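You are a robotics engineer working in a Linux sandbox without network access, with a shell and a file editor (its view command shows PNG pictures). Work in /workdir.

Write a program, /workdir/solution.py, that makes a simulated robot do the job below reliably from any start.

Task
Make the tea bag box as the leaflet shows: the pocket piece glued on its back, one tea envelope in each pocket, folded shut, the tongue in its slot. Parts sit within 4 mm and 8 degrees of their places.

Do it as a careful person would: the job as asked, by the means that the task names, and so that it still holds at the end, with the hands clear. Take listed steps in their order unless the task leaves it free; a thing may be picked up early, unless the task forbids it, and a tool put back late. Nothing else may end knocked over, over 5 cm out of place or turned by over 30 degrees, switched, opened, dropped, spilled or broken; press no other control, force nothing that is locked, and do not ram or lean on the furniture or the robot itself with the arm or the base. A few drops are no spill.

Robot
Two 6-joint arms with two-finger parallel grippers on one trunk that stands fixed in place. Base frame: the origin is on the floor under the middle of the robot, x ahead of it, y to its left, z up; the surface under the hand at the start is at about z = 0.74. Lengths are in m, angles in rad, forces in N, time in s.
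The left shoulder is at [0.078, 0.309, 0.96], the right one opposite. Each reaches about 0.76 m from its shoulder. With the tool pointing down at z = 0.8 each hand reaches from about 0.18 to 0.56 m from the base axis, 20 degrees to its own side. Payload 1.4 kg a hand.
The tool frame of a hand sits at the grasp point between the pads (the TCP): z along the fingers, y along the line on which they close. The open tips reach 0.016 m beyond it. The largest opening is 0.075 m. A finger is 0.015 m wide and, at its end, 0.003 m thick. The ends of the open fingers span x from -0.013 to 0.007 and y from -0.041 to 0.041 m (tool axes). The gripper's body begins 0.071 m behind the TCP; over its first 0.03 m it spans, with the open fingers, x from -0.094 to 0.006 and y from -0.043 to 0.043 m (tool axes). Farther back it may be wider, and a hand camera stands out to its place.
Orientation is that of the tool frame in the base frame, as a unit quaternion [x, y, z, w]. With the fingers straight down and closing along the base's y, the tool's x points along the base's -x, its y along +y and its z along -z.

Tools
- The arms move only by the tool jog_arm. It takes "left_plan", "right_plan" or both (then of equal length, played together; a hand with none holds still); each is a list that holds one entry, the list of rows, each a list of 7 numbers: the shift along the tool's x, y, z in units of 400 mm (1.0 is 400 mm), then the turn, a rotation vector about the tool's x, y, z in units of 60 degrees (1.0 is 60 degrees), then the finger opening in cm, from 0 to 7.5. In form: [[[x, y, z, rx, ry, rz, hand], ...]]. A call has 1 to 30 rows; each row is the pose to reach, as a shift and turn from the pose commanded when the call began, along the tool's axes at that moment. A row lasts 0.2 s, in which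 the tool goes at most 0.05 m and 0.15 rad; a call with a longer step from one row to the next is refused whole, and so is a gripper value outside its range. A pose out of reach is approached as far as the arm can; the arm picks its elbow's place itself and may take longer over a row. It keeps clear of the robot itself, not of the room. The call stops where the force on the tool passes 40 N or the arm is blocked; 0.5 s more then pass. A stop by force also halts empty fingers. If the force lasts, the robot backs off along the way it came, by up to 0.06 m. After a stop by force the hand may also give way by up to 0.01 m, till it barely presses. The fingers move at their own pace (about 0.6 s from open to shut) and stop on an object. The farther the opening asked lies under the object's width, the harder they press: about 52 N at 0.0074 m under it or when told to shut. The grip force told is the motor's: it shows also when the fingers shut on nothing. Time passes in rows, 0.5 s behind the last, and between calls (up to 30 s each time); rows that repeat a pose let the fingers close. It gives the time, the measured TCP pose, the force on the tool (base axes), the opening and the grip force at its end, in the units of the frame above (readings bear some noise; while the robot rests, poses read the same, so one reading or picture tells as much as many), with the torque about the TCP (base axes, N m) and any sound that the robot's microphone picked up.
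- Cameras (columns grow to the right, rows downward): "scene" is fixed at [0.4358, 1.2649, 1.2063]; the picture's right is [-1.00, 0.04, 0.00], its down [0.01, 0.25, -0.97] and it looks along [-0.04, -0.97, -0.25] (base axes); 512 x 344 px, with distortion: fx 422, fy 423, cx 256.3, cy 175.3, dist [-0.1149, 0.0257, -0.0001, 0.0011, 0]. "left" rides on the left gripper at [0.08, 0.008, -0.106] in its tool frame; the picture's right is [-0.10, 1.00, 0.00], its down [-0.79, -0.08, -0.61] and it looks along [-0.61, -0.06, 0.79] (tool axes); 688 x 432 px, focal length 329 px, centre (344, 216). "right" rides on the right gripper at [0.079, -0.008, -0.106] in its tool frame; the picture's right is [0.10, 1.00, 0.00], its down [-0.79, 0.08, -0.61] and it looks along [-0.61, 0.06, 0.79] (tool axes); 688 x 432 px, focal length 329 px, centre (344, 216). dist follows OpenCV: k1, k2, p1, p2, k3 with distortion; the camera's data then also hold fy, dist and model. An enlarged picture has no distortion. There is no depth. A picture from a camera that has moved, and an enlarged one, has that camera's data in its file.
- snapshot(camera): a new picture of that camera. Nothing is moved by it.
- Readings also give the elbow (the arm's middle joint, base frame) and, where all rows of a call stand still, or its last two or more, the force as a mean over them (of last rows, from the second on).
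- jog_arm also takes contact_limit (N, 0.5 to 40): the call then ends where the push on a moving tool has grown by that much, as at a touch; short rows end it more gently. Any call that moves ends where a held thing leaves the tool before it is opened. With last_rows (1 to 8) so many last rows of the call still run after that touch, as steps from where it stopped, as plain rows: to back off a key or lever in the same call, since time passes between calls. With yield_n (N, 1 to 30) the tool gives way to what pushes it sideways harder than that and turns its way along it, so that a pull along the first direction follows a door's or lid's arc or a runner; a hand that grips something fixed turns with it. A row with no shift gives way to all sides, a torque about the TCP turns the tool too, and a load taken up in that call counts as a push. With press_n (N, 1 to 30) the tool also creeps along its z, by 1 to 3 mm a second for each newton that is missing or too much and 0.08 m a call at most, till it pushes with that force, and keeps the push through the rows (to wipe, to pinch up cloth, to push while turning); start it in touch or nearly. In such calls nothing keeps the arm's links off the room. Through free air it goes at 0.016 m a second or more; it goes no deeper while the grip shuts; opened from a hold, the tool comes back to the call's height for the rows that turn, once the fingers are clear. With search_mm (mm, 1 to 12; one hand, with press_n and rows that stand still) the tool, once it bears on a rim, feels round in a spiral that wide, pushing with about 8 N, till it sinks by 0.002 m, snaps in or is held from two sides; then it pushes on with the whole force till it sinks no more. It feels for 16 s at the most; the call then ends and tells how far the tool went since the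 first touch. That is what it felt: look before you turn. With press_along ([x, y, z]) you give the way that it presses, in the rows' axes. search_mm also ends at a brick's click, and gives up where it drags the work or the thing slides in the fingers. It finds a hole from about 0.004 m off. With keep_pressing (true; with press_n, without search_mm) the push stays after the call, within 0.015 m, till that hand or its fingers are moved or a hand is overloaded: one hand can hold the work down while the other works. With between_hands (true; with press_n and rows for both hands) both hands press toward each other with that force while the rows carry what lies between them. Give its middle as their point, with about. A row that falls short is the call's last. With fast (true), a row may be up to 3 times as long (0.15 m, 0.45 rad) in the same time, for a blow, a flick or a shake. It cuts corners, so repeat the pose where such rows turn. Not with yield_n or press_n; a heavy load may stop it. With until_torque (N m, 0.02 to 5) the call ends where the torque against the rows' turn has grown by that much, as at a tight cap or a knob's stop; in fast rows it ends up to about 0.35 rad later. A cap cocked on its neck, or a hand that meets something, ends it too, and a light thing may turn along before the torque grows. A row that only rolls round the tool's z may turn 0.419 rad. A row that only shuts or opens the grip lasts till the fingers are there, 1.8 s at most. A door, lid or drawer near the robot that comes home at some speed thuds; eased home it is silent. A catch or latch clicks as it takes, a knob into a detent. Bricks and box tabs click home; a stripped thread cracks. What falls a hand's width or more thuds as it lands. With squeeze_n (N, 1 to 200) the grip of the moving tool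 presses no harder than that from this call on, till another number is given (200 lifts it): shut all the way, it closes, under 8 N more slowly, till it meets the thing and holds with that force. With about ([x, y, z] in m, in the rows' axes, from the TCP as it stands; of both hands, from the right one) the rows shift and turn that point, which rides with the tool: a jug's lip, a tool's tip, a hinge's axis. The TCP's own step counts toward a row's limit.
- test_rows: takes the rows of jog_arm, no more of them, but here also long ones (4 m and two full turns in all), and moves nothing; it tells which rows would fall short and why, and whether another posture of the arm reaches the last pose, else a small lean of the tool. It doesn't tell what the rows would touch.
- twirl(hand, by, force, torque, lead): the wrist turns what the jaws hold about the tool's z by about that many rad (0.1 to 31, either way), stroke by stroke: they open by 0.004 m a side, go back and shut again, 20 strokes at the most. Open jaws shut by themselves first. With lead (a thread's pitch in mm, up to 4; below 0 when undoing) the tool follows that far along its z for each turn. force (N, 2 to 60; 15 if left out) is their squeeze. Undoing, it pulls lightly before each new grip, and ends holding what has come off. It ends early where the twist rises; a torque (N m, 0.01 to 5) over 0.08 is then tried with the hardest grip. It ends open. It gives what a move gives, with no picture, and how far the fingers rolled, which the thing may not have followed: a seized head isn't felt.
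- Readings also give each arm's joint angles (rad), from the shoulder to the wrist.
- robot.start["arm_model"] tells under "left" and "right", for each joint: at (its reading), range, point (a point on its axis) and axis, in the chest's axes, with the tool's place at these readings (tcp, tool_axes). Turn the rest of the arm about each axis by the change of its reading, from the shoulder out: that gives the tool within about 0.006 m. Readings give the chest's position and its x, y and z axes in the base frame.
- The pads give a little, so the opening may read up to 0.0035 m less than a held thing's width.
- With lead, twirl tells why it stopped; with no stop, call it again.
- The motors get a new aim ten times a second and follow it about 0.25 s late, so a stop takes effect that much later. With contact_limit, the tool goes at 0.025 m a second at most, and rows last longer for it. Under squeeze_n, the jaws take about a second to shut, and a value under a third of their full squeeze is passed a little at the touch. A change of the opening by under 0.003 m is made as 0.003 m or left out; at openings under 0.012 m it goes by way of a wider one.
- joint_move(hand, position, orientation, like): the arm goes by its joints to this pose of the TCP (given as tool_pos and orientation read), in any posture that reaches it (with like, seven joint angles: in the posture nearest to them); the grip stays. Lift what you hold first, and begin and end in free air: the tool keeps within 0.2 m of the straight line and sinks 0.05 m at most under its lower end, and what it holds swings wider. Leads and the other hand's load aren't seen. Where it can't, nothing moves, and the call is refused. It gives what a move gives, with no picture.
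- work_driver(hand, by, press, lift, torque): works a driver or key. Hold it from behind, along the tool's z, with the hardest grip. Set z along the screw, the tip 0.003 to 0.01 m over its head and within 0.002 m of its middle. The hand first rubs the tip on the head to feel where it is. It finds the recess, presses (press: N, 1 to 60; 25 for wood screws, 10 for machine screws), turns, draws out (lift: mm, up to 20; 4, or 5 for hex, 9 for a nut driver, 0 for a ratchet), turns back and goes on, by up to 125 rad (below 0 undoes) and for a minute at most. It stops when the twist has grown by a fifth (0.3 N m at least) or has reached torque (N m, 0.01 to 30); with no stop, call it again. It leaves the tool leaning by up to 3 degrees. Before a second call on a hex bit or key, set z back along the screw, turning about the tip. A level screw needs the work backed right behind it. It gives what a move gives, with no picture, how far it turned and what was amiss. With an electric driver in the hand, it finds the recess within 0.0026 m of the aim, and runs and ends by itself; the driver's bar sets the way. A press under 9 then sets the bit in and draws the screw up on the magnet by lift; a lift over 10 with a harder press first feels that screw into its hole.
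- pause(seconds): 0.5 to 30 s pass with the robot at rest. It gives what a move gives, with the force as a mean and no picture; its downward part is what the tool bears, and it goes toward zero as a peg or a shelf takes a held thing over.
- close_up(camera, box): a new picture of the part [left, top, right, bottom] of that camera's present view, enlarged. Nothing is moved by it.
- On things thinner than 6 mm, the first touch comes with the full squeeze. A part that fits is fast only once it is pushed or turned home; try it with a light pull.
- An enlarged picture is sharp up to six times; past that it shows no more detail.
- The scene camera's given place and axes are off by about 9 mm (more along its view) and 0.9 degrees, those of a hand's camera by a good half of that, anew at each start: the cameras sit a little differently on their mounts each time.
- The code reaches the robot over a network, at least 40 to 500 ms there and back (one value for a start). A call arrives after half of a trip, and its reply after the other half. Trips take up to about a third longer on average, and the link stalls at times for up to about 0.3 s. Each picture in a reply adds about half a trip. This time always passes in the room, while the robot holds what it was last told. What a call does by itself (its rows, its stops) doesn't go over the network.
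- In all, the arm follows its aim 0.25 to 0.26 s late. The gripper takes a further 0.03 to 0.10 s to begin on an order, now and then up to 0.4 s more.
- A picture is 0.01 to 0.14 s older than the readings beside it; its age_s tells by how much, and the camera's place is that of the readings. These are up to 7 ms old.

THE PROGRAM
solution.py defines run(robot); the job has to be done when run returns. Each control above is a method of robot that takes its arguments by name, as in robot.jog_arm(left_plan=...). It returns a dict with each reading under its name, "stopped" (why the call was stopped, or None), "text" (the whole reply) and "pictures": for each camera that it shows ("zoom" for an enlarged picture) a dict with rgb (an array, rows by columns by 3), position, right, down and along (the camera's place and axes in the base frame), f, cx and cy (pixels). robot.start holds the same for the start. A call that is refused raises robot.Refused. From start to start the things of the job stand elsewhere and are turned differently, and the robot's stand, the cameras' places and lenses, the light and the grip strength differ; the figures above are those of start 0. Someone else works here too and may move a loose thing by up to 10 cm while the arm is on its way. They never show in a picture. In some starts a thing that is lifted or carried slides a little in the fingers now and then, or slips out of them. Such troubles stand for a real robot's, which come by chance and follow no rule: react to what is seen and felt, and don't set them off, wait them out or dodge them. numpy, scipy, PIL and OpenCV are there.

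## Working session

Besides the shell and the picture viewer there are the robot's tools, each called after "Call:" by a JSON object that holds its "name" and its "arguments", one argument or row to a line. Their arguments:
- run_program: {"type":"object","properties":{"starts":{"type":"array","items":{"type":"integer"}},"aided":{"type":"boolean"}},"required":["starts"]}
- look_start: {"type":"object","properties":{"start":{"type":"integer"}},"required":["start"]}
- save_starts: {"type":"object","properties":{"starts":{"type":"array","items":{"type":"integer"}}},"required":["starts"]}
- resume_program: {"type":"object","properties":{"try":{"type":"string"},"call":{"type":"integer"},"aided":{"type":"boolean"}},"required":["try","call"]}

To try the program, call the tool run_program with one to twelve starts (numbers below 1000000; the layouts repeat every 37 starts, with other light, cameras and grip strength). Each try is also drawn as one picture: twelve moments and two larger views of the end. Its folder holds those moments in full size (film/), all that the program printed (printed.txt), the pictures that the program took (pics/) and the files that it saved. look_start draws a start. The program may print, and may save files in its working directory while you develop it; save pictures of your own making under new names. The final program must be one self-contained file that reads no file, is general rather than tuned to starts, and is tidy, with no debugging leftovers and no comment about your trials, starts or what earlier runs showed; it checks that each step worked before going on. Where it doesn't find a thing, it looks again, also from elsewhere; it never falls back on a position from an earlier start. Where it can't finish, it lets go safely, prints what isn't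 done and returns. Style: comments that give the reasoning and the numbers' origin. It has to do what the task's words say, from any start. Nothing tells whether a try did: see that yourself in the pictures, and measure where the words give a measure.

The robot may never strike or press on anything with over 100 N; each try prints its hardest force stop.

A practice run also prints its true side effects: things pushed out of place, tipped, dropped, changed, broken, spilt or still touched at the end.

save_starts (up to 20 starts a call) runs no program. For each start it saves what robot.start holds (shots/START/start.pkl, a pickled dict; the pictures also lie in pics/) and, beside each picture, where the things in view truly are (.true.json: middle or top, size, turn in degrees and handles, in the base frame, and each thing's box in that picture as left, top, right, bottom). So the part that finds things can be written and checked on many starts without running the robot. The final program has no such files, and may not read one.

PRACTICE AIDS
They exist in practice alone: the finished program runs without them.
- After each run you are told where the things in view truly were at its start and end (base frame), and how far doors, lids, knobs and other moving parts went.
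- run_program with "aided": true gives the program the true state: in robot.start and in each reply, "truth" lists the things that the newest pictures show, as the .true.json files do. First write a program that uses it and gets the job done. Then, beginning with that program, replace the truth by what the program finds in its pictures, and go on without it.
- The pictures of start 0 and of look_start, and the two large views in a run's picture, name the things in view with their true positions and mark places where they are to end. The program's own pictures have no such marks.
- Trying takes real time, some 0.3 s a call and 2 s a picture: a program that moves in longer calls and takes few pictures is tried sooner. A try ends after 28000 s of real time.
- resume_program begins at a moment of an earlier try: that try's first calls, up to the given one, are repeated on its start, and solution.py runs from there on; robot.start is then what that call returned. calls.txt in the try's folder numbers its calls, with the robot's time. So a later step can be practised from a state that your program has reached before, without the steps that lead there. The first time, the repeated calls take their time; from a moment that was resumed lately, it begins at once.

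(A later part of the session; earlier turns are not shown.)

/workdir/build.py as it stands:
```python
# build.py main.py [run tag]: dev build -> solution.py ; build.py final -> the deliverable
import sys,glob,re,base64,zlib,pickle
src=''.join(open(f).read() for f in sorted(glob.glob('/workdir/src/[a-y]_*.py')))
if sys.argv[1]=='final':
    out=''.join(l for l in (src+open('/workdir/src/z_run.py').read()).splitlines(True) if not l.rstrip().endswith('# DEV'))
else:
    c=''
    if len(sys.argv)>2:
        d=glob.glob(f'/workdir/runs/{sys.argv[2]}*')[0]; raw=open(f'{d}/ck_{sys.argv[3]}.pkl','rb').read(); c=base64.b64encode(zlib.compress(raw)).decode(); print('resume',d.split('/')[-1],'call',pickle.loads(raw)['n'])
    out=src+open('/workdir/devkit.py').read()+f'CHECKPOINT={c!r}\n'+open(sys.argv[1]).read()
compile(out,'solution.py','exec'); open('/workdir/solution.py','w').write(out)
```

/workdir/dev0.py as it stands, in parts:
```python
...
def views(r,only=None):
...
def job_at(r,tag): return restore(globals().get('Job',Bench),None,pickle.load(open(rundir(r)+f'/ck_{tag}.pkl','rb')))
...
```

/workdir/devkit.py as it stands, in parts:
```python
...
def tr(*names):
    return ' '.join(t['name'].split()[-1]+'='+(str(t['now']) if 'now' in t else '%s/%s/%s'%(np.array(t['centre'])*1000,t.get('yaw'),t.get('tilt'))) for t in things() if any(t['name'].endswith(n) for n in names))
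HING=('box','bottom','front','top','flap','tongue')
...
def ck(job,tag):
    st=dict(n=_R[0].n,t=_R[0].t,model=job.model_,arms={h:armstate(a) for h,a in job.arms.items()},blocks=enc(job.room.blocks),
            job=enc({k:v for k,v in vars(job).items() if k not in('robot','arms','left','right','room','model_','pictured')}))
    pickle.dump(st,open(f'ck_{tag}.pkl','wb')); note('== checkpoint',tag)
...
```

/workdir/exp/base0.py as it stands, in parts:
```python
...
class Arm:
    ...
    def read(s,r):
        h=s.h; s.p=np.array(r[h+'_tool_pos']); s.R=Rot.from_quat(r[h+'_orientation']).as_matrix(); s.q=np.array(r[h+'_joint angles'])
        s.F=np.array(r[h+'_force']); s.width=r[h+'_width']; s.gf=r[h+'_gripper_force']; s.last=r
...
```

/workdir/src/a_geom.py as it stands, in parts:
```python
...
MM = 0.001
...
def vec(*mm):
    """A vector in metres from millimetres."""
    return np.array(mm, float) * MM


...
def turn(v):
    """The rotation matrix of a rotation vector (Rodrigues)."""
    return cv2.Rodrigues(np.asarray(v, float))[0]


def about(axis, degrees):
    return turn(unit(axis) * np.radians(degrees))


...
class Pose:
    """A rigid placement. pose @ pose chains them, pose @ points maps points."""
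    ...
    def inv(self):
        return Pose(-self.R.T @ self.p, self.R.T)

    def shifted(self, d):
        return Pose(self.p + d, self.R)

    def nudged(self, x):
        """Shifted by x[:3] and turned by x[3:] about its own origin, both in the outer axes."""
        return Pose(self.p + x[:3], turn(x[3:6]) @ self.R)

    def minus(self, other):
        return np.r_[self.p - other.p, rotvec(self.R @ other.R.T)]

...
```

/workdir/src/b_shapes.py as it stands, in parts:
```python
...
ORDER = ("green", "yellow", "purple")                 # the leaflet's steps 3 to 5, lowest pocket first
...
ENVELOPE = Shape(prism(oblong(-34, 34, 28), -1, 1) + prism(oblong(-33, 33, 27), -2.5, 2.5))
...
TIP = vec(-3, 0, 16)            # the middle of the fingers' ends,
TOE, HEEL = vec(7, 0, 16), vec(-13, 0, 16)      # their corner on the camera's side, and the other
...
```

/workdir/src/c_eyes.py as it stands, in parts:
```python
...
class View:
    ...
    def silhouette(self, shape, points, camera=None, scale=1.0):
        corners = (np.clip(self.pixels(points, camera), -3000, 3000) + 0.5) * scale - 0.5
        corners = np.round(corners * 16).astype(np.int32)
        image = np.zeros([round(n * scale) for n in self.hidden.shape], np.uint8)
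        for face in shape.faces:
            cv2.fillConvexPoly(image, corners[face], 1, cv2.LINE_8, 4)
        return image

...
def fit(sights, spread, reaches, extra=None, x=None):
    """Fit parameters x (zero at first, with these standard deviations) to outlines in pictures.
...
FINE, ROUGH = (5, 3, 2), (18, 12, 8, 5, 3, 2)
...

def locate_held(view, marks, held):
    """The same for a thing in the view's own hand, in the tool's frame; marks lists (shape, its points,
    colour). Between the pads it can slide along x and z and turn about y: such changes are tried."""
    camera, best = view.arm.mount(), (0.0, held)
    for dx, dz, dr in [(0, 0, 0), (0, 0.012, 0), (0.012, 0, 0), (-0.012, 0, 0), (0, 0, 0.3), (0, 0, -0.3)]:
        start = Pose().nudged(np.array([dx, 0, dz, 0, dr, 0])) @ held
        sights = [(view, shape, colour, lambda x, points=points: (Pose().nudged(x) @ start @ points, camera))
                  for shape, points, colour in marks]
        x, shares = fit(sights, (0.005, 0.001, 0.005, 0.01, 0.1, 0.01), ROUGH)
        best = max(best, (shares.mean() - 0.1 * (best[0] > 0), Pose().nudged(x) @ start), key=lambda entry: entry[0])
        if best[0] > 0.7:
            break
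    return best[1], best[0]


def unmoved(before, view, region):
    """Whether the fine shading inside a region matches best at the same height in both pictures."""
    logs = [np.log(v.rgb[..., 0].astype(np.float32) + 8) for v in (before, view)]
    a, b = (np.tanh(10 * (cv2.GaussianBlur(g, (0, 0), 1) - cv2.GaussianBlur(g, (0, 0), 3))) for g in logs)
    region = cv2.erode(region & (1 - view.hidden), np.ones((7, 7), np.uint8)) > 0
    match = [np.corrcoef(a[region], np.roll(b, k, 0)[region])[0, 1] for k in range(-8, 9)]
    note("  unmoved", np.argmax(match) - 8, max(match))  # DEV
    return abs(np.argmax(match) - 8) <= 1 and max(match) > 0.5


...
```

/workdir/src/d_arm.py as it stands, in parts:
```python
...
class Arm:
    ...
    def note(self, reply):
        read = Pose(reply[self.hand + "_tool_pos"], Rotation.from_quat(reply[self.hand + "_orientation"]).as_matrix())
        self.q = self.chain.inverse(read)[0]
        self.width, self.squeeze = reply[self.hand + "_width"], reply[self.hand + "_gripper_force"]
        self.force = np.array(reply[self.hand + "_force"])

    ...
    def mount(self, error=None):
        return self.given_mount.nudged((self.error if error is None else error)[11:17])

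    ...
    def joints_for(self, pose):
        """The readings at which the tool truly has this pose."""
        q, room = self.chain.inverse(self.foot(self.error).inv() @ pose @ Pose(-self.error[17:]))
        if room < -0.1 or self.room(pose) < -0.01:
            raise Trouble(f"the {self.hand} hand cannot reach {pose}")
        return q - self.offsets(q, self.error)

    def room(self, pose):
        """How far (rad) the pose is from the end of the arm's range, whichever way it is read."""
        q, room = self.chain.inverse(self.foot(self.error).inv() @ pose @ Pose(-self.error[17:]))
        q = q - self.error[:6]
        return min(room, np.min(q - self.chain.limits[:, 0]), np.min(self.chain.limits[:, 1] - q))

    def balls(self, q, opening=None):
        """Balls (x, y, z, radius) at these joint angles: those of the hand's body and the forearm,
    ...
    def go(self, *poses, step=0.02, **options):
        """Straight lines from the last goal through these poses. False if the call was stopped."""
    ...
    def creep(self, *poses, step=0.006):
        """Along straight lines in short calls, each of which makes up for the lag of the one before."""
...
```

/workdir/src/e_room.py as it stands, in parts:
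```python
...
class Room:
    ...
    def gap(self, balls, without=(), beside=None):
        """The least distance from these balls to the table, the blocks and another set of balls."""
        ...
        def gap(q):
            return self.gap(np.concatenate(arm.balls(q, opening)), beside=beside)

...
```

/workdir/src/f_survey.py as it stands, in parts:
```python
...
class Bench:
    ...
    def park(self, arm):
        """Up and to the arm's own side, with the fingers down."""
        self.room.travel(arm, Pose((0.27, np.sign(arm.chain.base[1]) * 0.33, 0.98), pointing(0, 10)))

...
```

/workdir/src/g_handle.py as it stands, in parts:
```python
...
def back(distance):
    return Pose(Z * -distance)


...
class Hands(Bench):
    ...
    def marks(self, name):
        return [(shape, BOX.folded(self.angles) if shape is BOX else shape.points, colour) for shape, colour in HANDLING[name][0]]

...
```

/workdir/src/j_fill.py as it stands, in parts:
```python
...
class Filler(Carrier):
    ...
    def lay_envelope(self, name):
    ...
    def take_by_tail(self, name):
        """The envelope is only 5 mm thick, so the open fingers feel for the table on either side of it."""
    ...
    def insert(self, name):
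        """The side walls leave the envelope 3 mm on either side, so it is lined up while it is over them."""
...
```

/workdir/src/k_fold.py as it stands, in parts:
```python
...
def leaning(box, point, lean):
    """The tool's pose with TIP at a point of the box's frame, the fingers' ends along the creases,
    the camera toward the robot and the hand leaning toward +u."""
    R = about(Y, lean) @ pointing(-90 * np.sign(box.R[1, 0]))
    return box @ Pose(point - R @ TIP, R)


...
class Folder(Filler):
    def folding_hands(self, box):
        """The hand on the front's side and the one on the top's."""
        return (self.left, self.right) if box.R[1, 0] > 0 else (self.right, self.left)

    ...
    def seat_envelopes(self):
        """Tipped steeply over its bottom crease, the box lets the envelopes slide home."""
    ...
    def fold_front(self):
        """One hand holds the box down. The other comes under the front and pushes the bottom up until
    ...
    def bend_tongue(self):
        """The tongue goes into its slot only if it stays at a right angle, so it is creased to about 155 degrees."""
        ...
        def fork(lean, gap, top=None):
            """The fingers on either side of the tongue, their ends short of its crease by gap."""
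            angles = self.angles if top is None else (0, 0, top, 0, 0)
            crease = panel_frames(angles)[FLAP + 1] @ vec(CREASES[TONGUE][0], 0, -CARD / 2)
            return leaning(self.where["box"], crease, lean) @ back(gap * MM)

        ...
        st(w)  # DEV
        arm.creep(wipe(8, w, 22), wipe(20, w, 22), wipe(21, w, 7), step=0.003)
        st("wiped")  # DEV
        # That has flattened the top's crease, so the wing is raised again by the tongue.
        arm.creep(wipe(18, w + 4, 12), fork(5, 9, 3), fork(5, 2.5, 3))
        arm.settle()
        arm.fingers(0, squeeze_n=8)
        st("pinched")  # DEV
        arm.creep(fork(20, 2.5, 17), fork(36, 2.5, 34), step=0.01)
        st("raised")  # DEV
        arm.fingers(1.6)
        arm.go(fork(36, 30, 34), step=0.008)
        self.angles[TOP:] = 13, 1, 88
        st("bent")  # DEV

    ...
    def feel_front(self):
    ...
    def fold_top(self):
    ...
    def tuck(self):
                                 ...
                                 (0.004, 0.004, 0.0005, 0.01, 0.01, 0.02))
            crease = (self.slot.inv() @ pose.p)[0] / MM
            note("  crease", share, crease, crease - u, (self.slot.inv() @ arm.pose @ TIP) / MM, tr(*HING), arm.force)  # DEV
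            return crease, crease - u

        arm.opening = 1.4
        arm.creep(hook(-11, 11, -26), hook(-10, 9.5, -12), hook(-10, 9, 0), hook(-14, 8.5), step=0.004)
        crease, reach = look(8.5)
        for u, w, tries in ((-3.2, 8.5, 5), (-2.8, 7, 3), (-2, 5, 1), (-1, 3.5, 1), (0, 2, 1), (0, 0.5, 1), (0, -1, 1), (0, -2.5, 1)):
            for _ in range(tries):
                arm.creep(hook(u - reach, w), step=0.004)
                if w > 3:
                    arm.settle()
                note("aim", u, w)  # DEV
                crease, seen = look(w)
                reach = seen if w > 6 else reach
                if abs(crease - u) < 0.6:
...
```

```bash
cd /workdir && python3 - <<'E'
p='src/c_eyes.py'; s=open(p).read()
a=s.index('def locate_held('); b=s.index('def unmoved(')
s=s[:a]+'''def locate_held(view, marks, held):
    """The same for a thing in the view's own hand, in the tool's frame; marks lists (shape, its points,
    colour). Between the pads it can slide along x and z and turn about y: such changes are tried."""
    camera, best = view.arm.mount(), (0.0, held)
    for dx, dz, dr in [(0, 0, 0), (0, 0.012, 0), (0.012, 0, 0), (-0.012, 0, 0), (0, 0, 0.3), (0, 0, -0.3), (0, 0, 0.6), (0, 0, -0.6)]:
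        start = Pose(TIP + (dx, 0, dz), turn(Y * dr)) @ Pose(-TIP) @ held
        sights = [(view, shape, colour, lambda x, points=points: (Pose().nudged(x) @ start @ points, camera))
                  for shape, points, colour in marks]
        x, shares = fit(sights, (0.005, 0.001, 0.005, 0.01, 0.1, 0.01), ROUGH)
        pose, score = Pose().nudged(x) @ start, shares.mean()
        if marks[0][0] is ENVELOPE:         # its label's edge can pass for its own, but its colour is nowhere else
            mask = cv2.morphologyEx(view.mask(marks[0][2]), cv2.MORPH_OPEN, np.ones((3, 3), np.uint8))
            outside = cv2.dilate(view.silhouette(ENVELOPE, pose @ ENVELOPE.points, camera), np.ones((5, 5), np.uint8)) == 0
            score -= 2 * mask[outside].sum() / max(mask.sum(), 1)
        best = max(best, (score - 0.05 * (best[0] > 0), pose), key=lambda entry: entry[0])
        if best[0] > 0.75:
            break
    return best[1], best[0]


'''+s[b:]
open(p,'w').write(s)
E
cat > /tmp/t.py <<'E'
exec(open('dev0.py').read())
V=views('047',[424,457,462,471,509,541,546,555,560,592,632,645,653,658,664])
H0=Pose(vec(-18.6,0.5,30),turn(np.radians([-.6,-144.4,.6])))
for k in (457,462,541,546,555,645,653,664):
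    v=V[k]; c='green' if k<500 else 'yellow' if k<600 else 'purple'
    for dr in (0,.25):
        st=Pose(TOE)@Pose(R=turn(Y*dr))@Pose(-TOE)@H0
        P,sh=locate_held(v,[(ENVELOPE,ENVELOPE.points,c)],st)
        print(k,dr,round(sh,2),round(np.degrees(P.minus(H0)[4]),1),np.round((P.inv()@TOE)/MM,1)[[0,2]],v.mask(c).sum())
E
python3 /tmp/t.py
```

```text
457 0 0.91 0.2 [-27.   -2.8] 4196
457 0.25 0.86 0.2 [-27.1  -2.8] 4196
462 0 0.23 -7.1 [-27.8  -2.1] 7915
462 0.25 0.21 -7.2 [-28.  -2.] 7915
541 0 0.93 -0.0 [-28.9  -3.5] 4039
541 0.25 0.87 -0.1 [-29.2  -3.4] 4039
546 0 0.94 -0.5 [-29.5  -2.9] 4013
546 0.25 0.89 -0.5 [-29.6  -2.9] 4013
555 0 0.88 -25.7 [-30.6  -2.6] 6303
555 0.25 0.89 -25.7 [-30.7  -2.4] 6303
645 0 0.87 -7.1 [-28.2  -1.9] 5299
645 0.25 0.82 -7.2 [-28.3  -1.8] 5299
653 0 0.87 -15.3 [-28.8  -0.9] 6276
653 0.25 0.83 -15.3 [-29.   -0.7] 6276
664 0 0.77 -29.1 [-28.2   0.3] 8066
664 0.25 0.77 -29.2 [-28.4   0.6] 8066
```

```bash
cd /workdir && python3 - <<'E'
p='src/c_eyes.py'; s=open(p).read()
a=s.index('        if marks[0][0] is ENVELOPE:'); b=s.index('        best = max(best, (score - 0.05')
s=s[:a]+'''        if marks[0][0] is ENVELOPE:         # its label's edge can pass for its own: its colour must not run on
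            drawn = cv2.dilate(view.silhouette(ENVELOPE, pose @ ENVELOPE.points, camera), np.ones((5, 5), np.uint8)) > 0
            labels = cv2.connectedComponents(view.mask(marks[0][2]))[1]
            blob = np.isin(labels, labels[drawn]) & (labels > 0)
            score -= 2 * np.sum(blob & ~drawn) / max(blob.sum(), 1)
'''+s[b:]
open(p,'w').write(s)
E
python3 /tmp/t.py && cat > m2.py <<'E'
def main(job):
    job.park(job.left)
    for name in ORDER:
        job.lay_envelope(name); job.take_by_tail(name); job.insert(name); ck(job,name)
    job.seat_envelopes(); note(tr('envelope',*HING)); ck(job,'seat')
    job.fold_front(); ck(job,'front')
    job.bend_tongue(); ck(job,'bent')
    job.feel_front(); ck(job,'felt')
    job.fold_top(); ck(job,'t1')
E
python3 build.py m2.py 047 top
```

```text
457 0 0.91 0.2 [-27.   -2.8] 4196
457 0.25 0.86 0.2 [-27.1  -2.8] 4196
462 0 0.89 -7.1 [-27.8  -2.1] 7915
462 0.25 0.82 -7.2 [-28.  -2.] 7915
541 0 0.93 -0.0 [-28.9  -3.5] 4039
541 0.25 0.87 -0.1 [-29.2  -3.4] 4039
546 0 0.96 -0.5 [-29.5  -2.9] 4013
546 0.25 0.91 -0.5 [-29.6  -2.9] 4013
555 0 0.89 -25.7 [-30.6  -2.6] 6303
555 0.25 0.89 -25.7 [-30.7  -2.4] 6303
645 0 0.87 -7.1 [-28.2  -1.9] 5299
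645 0.25 0.82 -7.2 [-28.3  -1.8] 5299
653 0 0.87 -15.3 [-28.8  -0.9] 6276
653 0.25 0.83 -15.3 [-29.   -0.7] 6276
664 0 0.77 -29.1 [-28.2   0.3] 8066
664 0.25 0.77 -29.2 [-28.4   0.6] 8066
resume 047_start0 call 396
```

Call:
{"name": "resume_program", "arguments": {
  "try": "047_start0",
  "call": 396,
  "aided": true
}}

```text
start 0: the program ran to its end; ended at 1090 s after 490 calls; force stops 0; side effects: cozy front is still touched; cozy tongue is still touched; picture: runs/048_start0/film.png
truly, at the start (base frame, m): tea bag box middle [0.435, 0.03, 0.741], turned 63.0 degrees; pleated pocket piece middle [0.379, 0.334, 0.792], turned -93.0 degrees; tea envelope middle [0.486, -0.25, 0.782], turned -110.0 degrees; tea envelope middle [0.318, -0.187, 0.782], turned -110.0 degrees; tea envelope middle [0.402, -0.218, 0.782], turned -110.0 degrees; sachet board middle [0.402, -0.218, 0.753], turned -110.0 degrees; tea bag box bottom middle [0.493, 0.001, 0.741], turned to 0.0 degrees (shut 90.0, open 0.0); tea bag box top middle [0.376, 0.06, 0.741], turned to 0.0 degrees (shut 90.0, open 0.0); craft glue middle [0.521, 0.326, 0.814], turned -93.0 degrees; glue board middle [0.436, 0.331, 0.765], turned -93.0 degrees; tea bag box front middle [0.549, -0.028, 0.741], turned to 0.0 degrees (shut 90.0, open 0.0); tea bag box flap middle [0.345, 0.075, 0.741], turned to 0.0 degrees (shut 90.0, open 0.0); tea bag box tongue middle [0.327, 0.084, 0.741], turned to 0.0 degrees (shut 90.0, open 0.0); tea towel middle [0.576, 0.567, 0.761], its own corners [[0.457, 0.638, 0.747], [0.457, 0.482, 0.759], [0.693, 0.496, 0.747], [0.693, 0.637, 0.747]], 32% lying open; linen tray middle [0.575, 0.565, 0.76], turned -90.0 degrees; leaflet middle [0.764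, -0.067, 0.873], turned -110.0 degrees
truly, at the end (base frame, m): tea bag box middle [0.348, 0.051, 0.741], turned -167.0 degrees; pleated pocket piece middle [0.349, 0.049, 0.759], turned -167.0 degrees; tea envelope middle [0.346, 0.058, 0.763], turned -167.0 degrees; tea bag box tongue middle [0.372, -0.052, 0.777], turned to 89.6 degrees (shut 90.0, open 0.0); tea bag box flap middle [0.37, -0.042, 0.765], turned to 6.4 degrees (shut 90.0, open 0.0); tea bag box bottom middle [0.338, 0.095, 0.76], turned to 93.5 degrees (shut 90.0, open 0.0); tea bag box front middle [0.349, 0.05, 0.778], turned to 87.2 degrees (shut 90.0, open 0.0); tea bag box top middle [0.363, -0.012, 0.749], turned to 25.0 degrees (shut 90.0, open 0.0); sachet board middle [0.402, -0.218, 0.753], turned -110.0 degrees; glue board middle [0.412, 0.328, 0.765], turned -94.0 degrees; craft glue middle [0.496, 0.323, 0.814], turned -89.0 degrees; leaflet middle [0.764, -0.067, 0.873], turned -110.0 degrees
truly, parts that move: tea bag box bottom turns from 90 (shut) to 0 (open) degrees: 0 at the start, 0 to 93.6 on the way, 93.5 at the end; tea bag box top turns from 90 (shut) to 0 (open) degrees: 0 at the start, 0 to 26.6 on the way, 25 at the end; tea bag box front turns from 90 (shut) to 0 (open) degrees: 0 at the start, -0.1 to 87.2 on the way, 87.2 at the end; tea bag box flap turns from 90 (shut) to 0 (open) degrees: 0 at the start, -2.3 to 6.4 on the way, 6.4 at the end; tea bag box tongue turns from 90 (shut) to 0 (open) degrees: 0 at the start, 0 to 155.1 on the way, 89.6 at the end
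```

```bash
cd /workdir && ./o 048 230 | grep -v 'sight\|unmoved\|ease' | tail -110
```

```text
/workdir/runs/048_start0
#411 t562   shut on green 0.0558 5.9 [-0.8 -0.1 1.6]
#412 t563 envelope=[ 486. -248.  809.]/-110.0/90 envelope=[ 318. -187.  782.]/-110.0/90 envelope=[ 402. -218.  782.]/-110.0/90
#412 t563   lay ([433.   -7.  742.5] mm, [  0.    0.  115.1] deg) 10
#416 t570   held green 1.0 ([13.7  0.4 26.2] mm, [163.2  -0.1  75.9] deg) [1.14 0.42 0.8 ] [-0.07 -0.06 0.06]
#447 t608   table at 738.0186 [-2. -0.8 3. ]
#450 t612   shut on green 0.0554 8.7 [ 0.8 -0.8 1.4]
#453 t615   held green 0.8211 ([-15.4  -0.3  28.7] mm, [   0.4 -144.2    0.1] deg) [ 2.87 -0.33 -2.23] [ 0.1 -0.39 0.23]
#458 t621   hover 0.0362 0.9569 [-0.55 -0.76 -0.12]
#463 t626   hover 0.0 0.7224 [ 0.57 -0.42 0.39]
#463 t626 box=[342.  61. 741.]/162.0/0 envelope=[327.  18. 757.]/161.0/9 envelope=[ 318. -187.  782.]/-110.0/90 envelope=[ 402. -218.  782.]/-110.0/90
#476 t640   depth 15.5204 box=[343.  62. 741.]/162.0/0 envelope=[332.  39. 749.]/162.0/4 envelope=[ 318. -187.  782.]/-110.0/90 envelope=[ 402. -218.  782.]/-110.0/90
#476 t640   roof green 1.0 0.0
#481 t646   roof green 0.9 0.0
#481 t646 box=[343.  62. 741.]/162.0/0 envelope=[332.  39. 746.]/162.0/1 envelope=[ 318. -187.  782.]/-110.0/90 envelope=[ 402. -218.  782.]/-110.0/90
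#481 t646 == checkpoint green
#498 t667   shut on yellow 0.0558 9.3 [-0.1 0.7 -0.7]
#499 t668 envelope=[332.  39. 746.]/162.0/1 envelope=[ 317. -187.  811.]/-110.0/90 envelope=[ 402. -218.  782.]/-110.0/90
#499 t668   lay ([433.   -5.1 742.5] mm, [  0.    0.  115.1] deg) 25
#503 t675   held yellow 0.9833 ([ 6.8  0.5 30. ] mm, [-150.9   -1.3  -97.7] deg) [0.81 0.45 1.69] [-0.22 -0.83 0.68]
#535 t714   table at 737.9345 [-0.7 -0.6 3.1]
#538 t718   shut on yellow 0.0554 7.9 [-1.2 -0.5 1.8]
#541 t721   held yellow 0.8817 ([-16.9  -0.   28.8] mm, [   0.2 -144.3    0.3] deg) [ 2.14 -0.04 -1.66] [-0.08 -0.58 0.19]
#548 t729   hover 0.0269 1.4312 [-0.78 1.2 -0.56]
#555 t735   hover 0.0269 0.5075 [ 0.07 -0.5 -0.21]
#562 t741   hover 0.0 1.2056 [ 0.76 -0.91 0.21]
#562 t741 box=[343.  62. 741.]/162.0/0 envelope=[332.  39. 746.]/162.0/1 envelope=[329.  26. 765.]/161.0/9 envelope=[ 402. -218.  782.]/-110.0/90
#573 t753   depth 8.764 box=[344.  64. 741.]/162.0/0 envelope=[334.  41. 746.]/162.0/1 envelope=[335.  41. 757.]/161.0/3 envelope=[ 402. -218.  782.]/-110.0/90
#573 t753   roof yellow 1.0 0.0
#578 t759   roof yellow 0.0 0.0
#578 t759 box=[344.  64. 741.]/162.0/0 envelope=[334.  41. 746.]/162.0/1 envelope=[335.  41. 753.]/161.0/3 envelope=[ 402. -218.  782.]/-110.0/90
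#578 t759 == checkpoint yellow
#590 t776   shut on purple 0.0554 8.6 [-0.2 -0.1 0.1]
#591 t777 envelope=[334.  41. 746.]/162.0/1 envelope=[335.  41. 753.]/161.0/3 envelope=[ 403. -218.  811.]/-110.0/90
#591 t777   lay ([433.   -1.6 742.5] mm, [  0.    0.  115.1] deg) 10
#594 t783   held purple 0.9932 ([12.7  0.5 25.8] mm, [162.9   0.3  76.6] deg) [0.81 0.54 0.63] [-0.11 -0.05 -0.11]
#633 t828   table at 737.7625 [-3.6 -1.6 4.1]
#636 t833   shut on purple 0.0554 6.1 [-0.4 -0.1 0.5]
#640 t837   held purple 0.8602 ([-17.4  -0.3  29.7] mm, [   0.7 -144.6    0.2] deg) [ 1.76 -0.32 -1.25] [ 0.1 -0.49 0.12]
#650 t848   hover 0.018 3.8774 [-3.54 -1.57 -1.88]
#659 t856   hover 0.018 0.5451 [ 0.53 -0.1 0.63]
#663 t860   hover 0.0 0.5671 [0.53 0.2 0.02]
#663 t860 box=[344.  64. 741.]/162.0/0 envelope=[334.  41. 746.]/162.0/1 envelope=[335.  41. 753.]/161.0/3 envelope=[332.  34. 775.]/162.0/9
#674 t871   depth 3.9108 box=[344.  69. 741.]/164.0/0 envelope=[334.  45. 746.]/164.0/1 envelope=[336.  45. 753.]/164.0/3 envelope=[334.  46. 766.]/162.0/3
#678 t875   depth 6.2482 box=[344.  71. 742.]/166.0/0 envelope=[335.  48. 747.]/166.0/2 envelope=[337.  47. 754.]/166.0/3 envelope=[336.  50. 768.]/164.0/2
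#678 t875   roof purple 1.0 0.0
#682 t879   roof purple 1.0 0.0
#682 t879 box=[344.  71. 741.]/166.0/0 envelope=[335.  48. 746.]/166.0/1 envelope=[337.  47. 753.]/166.0/3 envelope=[336.  49. 761.]/164.0/7
#682 t879 == checkpoint purple
#682 t879   fold places 6
#682 t879   box [('left', 5)] ([347.1  53.6 741.5] mm, [  0.    0.  102.4] deg)
#701 t906   shut on box 0.0673 9.3 [ 0.7 -2.7 1.9]
#706 t912   held box 0.9919 ([-20.2  -0.2  19.5] mm, [178.4   0.4  22.5] deg) [-2.07 -0.19 1.98] [0.02 0.85 0.13]
#709 t918   tipped box=[343.  72. 778.]/-167.0/54 envelope=[339.  80. 774.]/-167.0/54 envelope=[342.  88. 780.]/-167.0/54 envelope=[337.  93. 786.]/-168.0/53 bottom=54.1 top=10.2 front=1.1 flap=1.2 [ 1.5 -0.3 1.4]
#715 t929 box=[349.  51. 741.]/-168.0/0 envelope=[346.  58. 745.]/-168.0/0 envelope=[349.  59. 754.]/-168.0/0 envelope=[346.  58. 763.]/-168.0/0 bottom=23.5 top=10.2 flap=1.2 front=0.3 tongue=1.2
#715 t929 == checkpoint seat
#739 t957   holding right [ 0.56 0.84 -1.88] [ 1.2 -0.6 6. ]
#747 t965 [10.92 1.39] 70.0 box=[349.  52. 741.]/-168.0/0 top=10.2 front=0.3 flap=1.2 tongue=1.2 bottom=23.5 [ 0. -0.8 0.8]
#750 t968 [19.42 2.39] 70.0 box=[349.  52. 741.]/-168.0/0 top=10.2 front=0.3 flap=1.2 tongue=1.2 bottom=23.5 [ 0.3 0.8 -2. ]
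#753 t970 [27.92 3.39] 70.0 box=[349.  52. 741.]/-168.0/0 top=10.2 front=1.0 flap=1.2 tongue=1.2 bottom=29.5 [ 0.8 1. -1.3]
#756 t973 [36.79 4.05] 70.0 box=[349.  52. 741.]/-168.0/0 top=10.2 front=3.0 flap=1.2 tongue=1.2 bottom=36.8 [-0.7 0.6 -2.1]
#759 t975 [45.65 4.71] 70.0 box=[349.  52. 741.]/-168.0/0 top=10.2 front=5.1 flap=1.2 tongue=1.2 bottom=44.5 [-0.6 0. -1. ]
#762 t978 [54.52 5.37] 70.0 box=[349.  52. 741.]/-168.0/0 top=10.2 front=6.6 flap=1.2 tongue=1.2 bottom=53.3 [ 0. 0.5 -1.2]
#765 t980 [63.39 6.03] 70.0 box=[349.  52. 741.]/-168.0/0 top=10.2 front=7.1 flap=1.2 tongue=1.2 bottom=62.4 [-0.7 0.6 -1.4]
#768 t983 [72.26 6.68] 70.0 box=[349.  52. 741.]/-168.0/0 top=10.2 front=7.0 flap=1.2 tongue=1.2 bottom=71.7 [ 0.3 0.1 -0.8]
#771 t985 [81.13 7.34] 70.0 box=[349.  52. 741.]/-168.0/0 top=10.2 front=6.8 flap=1.2 tongue=1.2 bottom=81.7 [-1. 0.3 0.8]
#774 t988 [90. 8.] 70.0 box=[349.  52. 741.]/-168.0/0 top=10.2 front=6.8 flap=1.2 tongue=1.2 bottom=90.6 [-1.8 1.8 0.1]
#776 t989 [90. 8.8] 60.4 box=[349.  52. 741.]/-168.0/0 top=10.2 front=6.4 flap=1.2 tongue=1.2 bottom=91.3 [-0.2 0.2 2.8]
#778 t990 [90. 9.6] 50.8 box=[349.  52. 741.]/-168.0/0 front=7.1 top=10.2 flap=1.2 tongue=1.2 bottom=92.0 [0.1 1. 0.7]
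#780 t992 [90. 10.4] 41.2 box=[349.  52. 741.]/-168.0/0 front=6.5 top=10.2 flap=1.2 bottom=93.2 tongue=1.2 [-0.3 0.7 1.2]
#782 t993 [90. 11.2] 31.6 box=[349.  52. 741.]/-168.0/0 front=5.5 top=10.2 flap=1.2 bottom=93.4 tongue=1.2 [-0.4 -0.6 1.7]
#784 t995 [90. 12.] 22.0 box=[349.  52. 741.]/-168.0/0 front=5.5 top=10.2 bottom=93.5 flap=1.2 tongue=1.2 [0.7 0.5 1.7]
#786 t996 [90. 21.2] 21.6 box=[349.  52. 741.]/-168.0/0 front=7.4 top=10.2 bottom=93.5 flap=1.2 tongue=1.2 [-1. 1.8 1.2]
#788 t997 [90. 30.4] 21.2 box=[349.  52. 741.]/-168.0/0 top=10.2 front=19.8 bottom=93.5 flap=1.2 tongue=1.2 [-1.6 2.2 0. ]
#790 t998 [90. 39.6] 20.8 box=[349.  52. 741.]/-168.0/0 top=10.2 front=29.6 bottom=93.5 flap=1.2 tongue=1.2 [-0.8 2. 1.6]
#792 t999 [90. 48.8] 20.4 box=[349.  52. 741.]/-168.0/0 top=10.2 front=39.6 bottom=93.5 flap=1.2 tongue=1.2 [-1.9 1.9 2.5]
#794 t1001 [90. 58.] 20.0 box=[349.  52. 741.]/-168.0/0 top=10.2 front=48.4 bottom=93.5 flap=1.2 tongue=1.2 [-1.7 1.4 1.9]
#796 t1002 [90. 64.67] 20.0 box=[349.  52. 741.]/-168.0/0 top=10.2 front=57.3 bottom=93.5 flap=1.2 tongue=1.2 [-0.5 1.3 2. ]
#798 t1003 [90. 71.33] 20.0 box=[349.  52. 741.]/-168.0/0 top=10.2 front=67.1 bottom=93.5 flap=1.2 tongue=1.2 [0.1 0.6 2.9]
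#800 t1004 [90. 78.] 20.0 box=[349.  52. 741.]/-168.0/0 top=10.2 bottom=93.5 front=73.7 flap=1.2 tongue=1.2 [0.1 0.6 2.5]
#812 t1015   holding left [-1.64 1.21 -1.03] [-0.5 2.2 6. ]
#815 t1019 == checkpoint front
#827 t1032 forked box=[349.  51. 741.]/-168.0/0 tongue=26.3 flap=4.5 bottom=93.5 front=87.2 top=9.3 [-0.5 -1.1 0.2]
#835 t1040 rolled box=[348.  51. 741.]/-167.0/0 tongue=99.4 flap=3.5 bottom=93.5 front=87.2 top=8.7 [ 0.4 -1.1 0.1]
#849 t1053 1.7749 box=[348.  51. 741.]/-167.0/0 tongue=64.5 flap=-0.0 bottom=93.5 front=87.2 top=0.0 [-2.1 -1.7 4. ]
#866 t1069 wiped box=[348.  51. 741.]/-167.0/0 tongue=155.1 flap=-0.0 bottom=93.5 front=87.2 top=0.0 [2.6 1.1 1.7]
#881 t1084 pinched box=[348.  51. 741.]/-167.0/0 tongue=96.6 flap=-2.3 bottom=93.5 front=87.2 top=1.3 [-1.3 -1.1 0.4]
#886 t1090 CRASH Traceback (most recent call last):
  File "solution.py", line 1931, in run
  File "solution.py", line 1941, in main
  File "solution.py", line 1783, in bend_tongue
  File "solution.py", line 701, in creep
  File "solution.py", line 676, in go
  File "solution.py", line 617, in joints_for
<run_path>.Trouble: the right hand cannot reach ([366.1 -35.4 792.7] mm, [-17.5 166.4 -53.7] deg)

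#886 t1090 end cpu 11.1264
```

```bash
cd /workdir && cat > /tmp/t.py <<'E'
exec(open('dev0.py').read())
job=job_at('048','seat')
print({k:(np.round(v[0].p/MM),round(v[0].yaw),np.round(v[1]/MM)) for k,v in job.room.blocks.items()})
print(np.degrees(job.left.chain.limits).round())
A=[(150,25,45),(100,95,45),(75,60,45),(28,38,48)]
B=[(-160,55,-50),(-116,10,-50),(-116,10,22),(-104,2,22),(-100,45,22),(-38,0,-35),(-50,70,-45),(-25,50,-26),(-20,38,3),(-60,75,0)]
def e(arm,box,u,w,l):
    P=leaning(box,vec(u,0,w),l); r=arm.room(P)/0.1
    if r<=0: return r,'r'
    b,f=arm.balls(arm.joints_for(P),0.0); g=min(job.room.gap(b,('box',)),job.room.gap(f,('box','table')))/0.015
    return (r,'r') if r<g else (g,'g')
for yaw in (75,90,105,120,-120,-105,-90,-75):
    print('yaw',yaw)
    for x in (0.26,0.30,0.34,0.38,0.42,0.46):
        row=''
        for y in np.arange(0.16,-0.07,-0.03):
            box=Pose((x,y,0.7415),about(Z,yaw)); a,b=job.folding_hands(box)
            res=[(*e(a,box,*p),'A%d'%i) for i,p in enumerate(A)]+[(*e(b,box,*p),'B%d'%i) for i,p in enumerate(B)]
            m=min(res); row+=' %5.1f%s%s'%m
        print(' ',x,row)
E
python3 /tmp/t.py
```

```text
{'plate': (array([-70.,   0., 785.]), 0, array([230., 450.,  85.])), 'left side': (array([600., 633., 750.]), 0, array([400., 167.,  50.])), 'leaflet': (array([789.,  -9., 813.]), 0, array([150., 250., 150.])), 'holder': (array([520., 331., 765.]), -3, array([22., 22., 25.])), 'glue board': (array([435., 336., 744.]), -3, array([150.,  60.,   4.])), 'rack': (array([ 405., -215.,  744.]), -20, array([150.,  60.,   4.])), 'bars -90': (array([ 320., -184.,  753.]), -20, array([10., 36., 13.])), 'bars 0': (array([ 405., -215.,  753.]), -20, array([10., 36., 13.])), 'bars 90': (array([ 489., -245.,  753.]), -20, array([10.,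 36., 13.])), 'far side': (array([825.,  50., 800.]), 0, array([175., 750., 100.])), 'bottle': (array([495., 328., 832.]), 4, array([15., 15., 38.])), 'box': (array([343.,  75., 769.]), 102, array([141.,  40.,  29.]))}
[[-148.  173.]
 [ -88.  118.]
 [   2.  175.]
 [ -88.   88.]
 [   2.  178.]
 [-118.  118.]]
yaw 75
  0.26   -3.9gB1  -3.9gB1  -3.9gB1  -3.9gB1  -3.9gB1  -3.9gB1  -3.9gB1  -3.9gB1
  0.3   -1.8rB4  -1.3gB0  -1.3gB0  -1.3gB0  -1.3gB0  -1.3gB0  -1.3gB0  -1.3gB0
  0.34   -6.9rB4  -1.4rB4  -1.1gA0  -1.7gA0  -1.2gA0  -0.1gB1  -0.7gB1  -0.7gB1
  0.38  -12.9rB4  -7.2rB4  -2.6gA0  -1.5gA0  -0.7gA0   0.2gB1  -0.1gB1  -0.2gB3
  0.42  -19.5rB4 -13.9rB4  -8.6rB4  -3.8rB4  -0.1rB4   0.3gB1  -0.1gB1  -0.6gB1
  0.46  -26.8rB4 -21.2rB4 -15.9rB4 -11.1rB4  -6.6rB4  -2.5rB4  -0.2gA0  -0.3gB1
yaw 90
  0.26   -0.5gA0  -0.5gA0  -0.5gA0  -0.5gB2  -0.5gB2  -0.5gB2  -0.5gB2  -0.5gB2
  0.3   -4.3rB4   0.1rB4   1.5gB1   0.4gB1   0.2gB1  -0.0gB1  -0.6gB1  -0.7gB1
  0.34   -9.5rB4  -3.8rB4   0.4rB4   0.7gB1   0.4gB1   0.0gB1  -0.5gB1  -0.4gB3
  0.38  -15.5rB4  -9.7rB4  -4.3rB4  -0.7gA0  -0.6gA0   0.1gA0  -0.0gB1  -0.4gB1
  0.42  -22.2rB4 -16.4rB4 -11.0rB4  -6.0rB4  -1.0gA0  -0.2gA0   0.0gB1  -0.7gB1
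  0.46  -29.6rB4 -23.8rB4 -18.4rB4 -13.4rB4  -8.7rB4  -4.5rB4   0.4gB1   0.0gB1
yaw 105
  0.26   -2.8gA0  -2.8gA0  -2.8gA0  -2.8gA0  -2.8gA0  -2.8gA0  -2.8gA0  -2.8gA0
  0.3   -6.6rB4  -1.7gA0  -1.7gA0  -1.7gA0  -1.7gA0  -1.7gA0  -1.7gA0  -1.7gA0
  0.34  -11.8rB4  -5.9rB4   0.4rB4   1.0gA0   0.7gB1   0.3gB1   0.2gB1  -0.2gB3
  0.38  -17.8rB4 -11.8rB4  -6.3rB4   0.3rB4   1.4gB1   0.8gB1   0.3gB1  -0.6gB1
  0.42  -24.5rB4 -18.5rB4 -12.9rB4  -7.8rB4  -3.0rB8   0.8gB1   0.4gB1   0.3gB1
  0.46  -31.8rB4 -25.9rB4 -20.3rB4 -15.1rB4 -10.3rB8  -6.0rB8  -3.4rB0  -4.4rB0
yaw 120
  0.26   -3.9rB4  -2.8gA0  -2.8gA0  -2.2gA3  -2.2gA3  -2.2gA3  -2.1gA3  -2.1gA3
  0.3   -8.4rB4  -2.8gA0  -2.8gA0  -2.8gA0  -1.0gA3  -1.0gA3  -1.0gA3  -2.8gA0
  0.34  -13.6rB4  -7.5rB8  -2.3gA0  -2.3gA0  -2.3gA0  -2.3gA0  -2.3gA0  -2.3gA0
  0.38  -19.5rB4 -13.4rB8  -7.8rB8  -4.9rB0  -4.2rB0  -3.8rB0  -3.7rB0  -4.0rB0
  0.42  -26.1rB8 -20.0rB8 -15.8rB0 -14.7rB0 -14.0rB0 -13.6rB0 -13.5rB0 -13.8rB0
  0.46  -33.4rB8 -27.9rB0 -26.4rB0 -25.3rB0 -24.5rB0 -24.1rB0 -24.0rB0 -24.3rB0
yaw -120
  0.26   -2.7gA0  -2.7gA0  -2.7gA0  -2.1gA3  -2.1gA3  -2.1gA3  -2.2gA3  -2.2gA3
  0.3   -2.7gA0  -3.5gB1  -2.7gA0  -2.7gA0  -2.8gA0  -1.0gA3  -1.0gA3  -2.8gA0
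  0.34   -2.7gB1  -2.7gB1  -2.3gA0  -2.3gA0  -2.3gA0  -2.3gA0  -2.3gA0  -2.3gA0
  0.38   -8.5rB0  -6.9rB0  -5.6rB0  -4.7rB0  -4.1rB0  -3.9rB0  -4.1rB0  -4.5rB0
  0.42  -18.3rB0 -16.7rB0 -15.4rB0 -14.5rB0 -14.0rB0 -13.8rB0 -13.9rB0 -14.4rB0
  0.46  -28.9rB0 -27.2rB0 -26.0rB0 -25.0rB0 -24.5rB0 -24.3rB0 -24.5rB0 -25.0rB0
yaw -105
  0.26   -2.7gA0  -2.7gA0  -2.8gA0  -2.8gA0  -2.8gA0  -2.8gA0  -2.8gA0  -2.8gA0
  0.3   -1.7gA0  -1.7gA0  -1.7gA0  -1.7gA0  -1.7gA0  -1.7gA0  -1.7gA0  -1.7gA0
  0.34   -0.5gB1  -0.8gB1  -3.0gB1  -2.4gB1  -0.6gB0   0.2gB0   0.4gA0  -0.0gA0
  0.38   -1.8gB1  -2.2gB1  -2.5gB1  -1.9gB1  -0.4gB1   0.3gA0   0.2gA0   0.8gA0
  0.42   -3.8rB0  -2.1gB1  -1.6gB1  -1.6gB0   0.0gB1   1.1gA0   0.6gA0  -4.4rB4
  0.46  -11.6rB0  -9.2rB0  -7.2rB0  -5.5rB0  -4.2rB0  -3.2rB0  -7.2rB8 -11.7rB4
yaw -90
  0.26   -0.5gB1  -0.5gB1  -0.5gB1  -0.5gB2  -0.5gB2  -0.5gB2  -0.5gB2  -0.5gB2
  0.3    0.1gB1   0.9gB1   1.4gB1   1.4gB1   1.0gA0   0.5gA0   0.4gA0  -0.0gA0
  0.34    0.2gB1   0.8gB1   1.4gB1   1.1gB1   1.1gA0   0.3gA0   0.3gA0   0.9gA0
  0.38   -0.7gB5   0.2gB1  -1.0gB1  -1.5gB1  -1.0gB1   0.5gB0   0.5gA0   0.5gA0
  0.42   -2.3gB1  -2.1gB1  -1.7gB1  -2.9gB1  -1.5gB1   0.3gB0   0.3gA0  -2.8rB4
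  0.46   -2.3gB1  -2.2gB1  -2.7gB1  -2.3gB0  -1.5gB1  -0.4rB4  -5.8rB4 -10.1rB4
yaw -75
  0.26   -3.9gB1  -3.9gB1  -3.9gB1  -3.9gB1  -3.9gB1  -3.9gB1  -3.9gB1  -3.9gB1
  0.3   -1.3gB1  -1.3gB0  -1.3gB0  -1.3gB0  -1.3gB0  -1.3gB0  -1.3gB0  -1.3gB0
  0.34    0.2gB1   0.7gB0   0.7gB0   0.7gB0   0.7gB0   0.7gB0   0.5gA0   0.5gA0
  0.38    0.2gB1   0.8gB1   1.4gB1   1.4gB1   1.7gB1   1.4gA0   0.4gA0   0.1gA0
  0.42   -0.4gB5   0.7gB5   0.6gB1   0.4gB1   0.7gB1   1.9gA0   0.9rB4  -0.6rB4
  0.46   -6.7rA3  -4.1rA1  -1.3gB1  -2.0gB1  -1.3gB1  -0.4gA0  -3.9rB4  -8.1rB4
```

```bash
cd /workdir && python3 - <<'E'
p='src/k_fold.py'; s=open(p).read()
s=s.replace("arm.creep(fork(20, 2.5, 17), fork(36, 2.5, 34), step=0.01)","arm.creep(fork(13, 2.5, 15), fork(20, 2.5, 32), step=0.01)")
s=s.replace("arm.go(fork(36, 30, 34), step=0.008)","arm.go(fork(20, 15, 32), fork(0, 30, 25), step=0.008)")
s=s.replace("((-3.2, 8.5, 5), (-2.8, 7, 3), (-2, 5, 1), (-1, 3.5, 1), (0, 2, 1), (0, 0.5, 1), (0, -1, 1), (0, -2.5, 1))","((-1.8, 8.5, 5), (-1.5, 7, 3), (-1, 5, 1), (-0.5, 3.5, 1), (0, 2, 1), (0, 0.5, 1), (0, -1, 1), (0, -2.5, 1))")
open(p,'w').write(s)
E
cat > m2.py <<'E'
def main(job):
    job.bend_tongue(); ck(job,'bent')
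    job.feel_front(); ck(job,'felt')
    job.fold_top(); ck(job,'t1')
    job.tuck(); ck(job,'t2')
    a,b=job.folding_hands(job.slot)
    for i in range(4):
        b.creep(b.goal.shifted(Z*.003)); job.robot.snapshot(camera=b.hand); note(tr(*HING),b.force)
    job.robot.snapshot(camera=a.hand)
    a.go(a.goal@back(.04)); job.robot.snapshot(camera=a.hand); note(tr(*HING))
E
python3 build.py m2.py 048 front
```

```text
resume 048_start0 call 815
```

Call:
{"name": "resume_program", "arguments": {
  "try": "048_start0",
  "call": 815,
  "aided": true
}}

```text
start 0: the program ran to its end; ended at 1245 s after 247 calls; force stops 0; side effects: cozy front is still touched; picture: runs/049_start0/film.png
truly, at the start (base frame, m): tea bag box middle [0.435, 0.03, 0.741], turned 63.0 degrees; pleated pocket piece middle [0.379, 0.334, 0.792], turned -93.0 degrees; tea envelope middle [0.486, -0.25, 0.782], turned -110.0 degrees; tea envelope middle [0.318, -0.187, 0.782], turned -110.0 degrees; tea envelope middle [0.402, -0.218, 0.782], turned -110.0 degrees; sachet board middle [0.402, -0.218, 0.753], turned -110.0 degrees; tea bag box bottom middle [0.493, 0.001, 0.741], turned to 0.0 degrees (shut 90.0, open 0.0); tea bag box top middle [0.376, 0.06, 0.741], turned to 0.0 degrees (shut 90.0, open 0.0); craft glue middle [0.521, 0.326, 0.814], turned -93.0 degrees; glue board middle [0.436, 0.331, 0.765], turned -93.0 degrees; tea bag box front middle [0.549, -0.028, 0.741], turned to 0.0 degrees (shut 90.0, open 0.0); tea bag box flap middle [0.345, 0.075, 0.741], turned to 0.0 degrees (shut 90.0, open 0.0); tea bag box tongue middle [0.327, 0.084, 0.741], turned to 0.0 degrees (shut 90.0, open 0.0); tea towel middle [0.576, 0.567, 0.761], its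 own corners [[0.457, 0.638, 0.747], [0.457, 0.482, 0.759], [0.693, 0.496, 0.747], [0.693, 0.637, 0.747]], 32% lying open; linen tray middle [0.575, 0.565, 0.76], turned -90.0 degrees; leaflet middle [0.764, -0.067, 0.873], turned -110.0 degrees
truly, at the end (base frame, m): tea bag box middle [0.348, 0.05, 0.741], turned -167.0 degrees; pleated pocket piece middle [0.348, 0.048, 0.759], turned -167.0 degrees; tea envelope middle [0.345, 0.057, 0.763], turned -167.0 degrees; tea bag box front middle [0.347, 0.054, 0.782], turned to 89.4 degrees (shut 90.0, open 0.0); tea bag box bottom middle [0.337, 0.096, 0.76], turned to 85.7 degrees (shut 90.0, open 0.0); tea bag box top middle [0.362, -0.015, 0.743], turned to 5.2 degrees (shut 90.0, open 0.0); tea bag box flap middle [0.37, -0.048, 0.745], turned to -1.5 degrees (shut 90.0, open 0.0); tea bag box tongue middle [0.374, -0.066, 0.75], turned to 46.5 degrees (shut 90.0, open 0.0); glue board middle [0.412, 0.328, 0.765], turned -94.0 degrees; sachet board middle [0.402, -0.218, 0.753], turned -110.0 degrees; craft glue middle [0.496, 0.323, 0.814], turned -89.0 degrees; leaflet middle [0.764, -0.067, 0.873], turned -110.0 degrees
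truly, parts that move: tea bag box bottom turns from 90 (shut) to 0 (open) degrees: 0 at the start, 0 to 93.6 on the way, 85.7 at the end; tea bag box top turns from 90 (shut) to 0 (open) degrees: 0 at the start, 0 to 10.7 on the way, 5.2 at the end; tea bag box front turns from 90 (shut) to 0 (open) degrees: 0 at the start, -0.1 to 89.5 on the way, 89.4 at the end; tea bag box flap turns from 90 (shut) to 0 (open) degrees: 0 at the start, -1.8 to 5.1 on the way, -1.5 at the end; tea bag box tongue turns from 90 (shut) to 0 (open) degrees: 0 at the start, 0 to 109.9 on the way, 46.5 at the end
```

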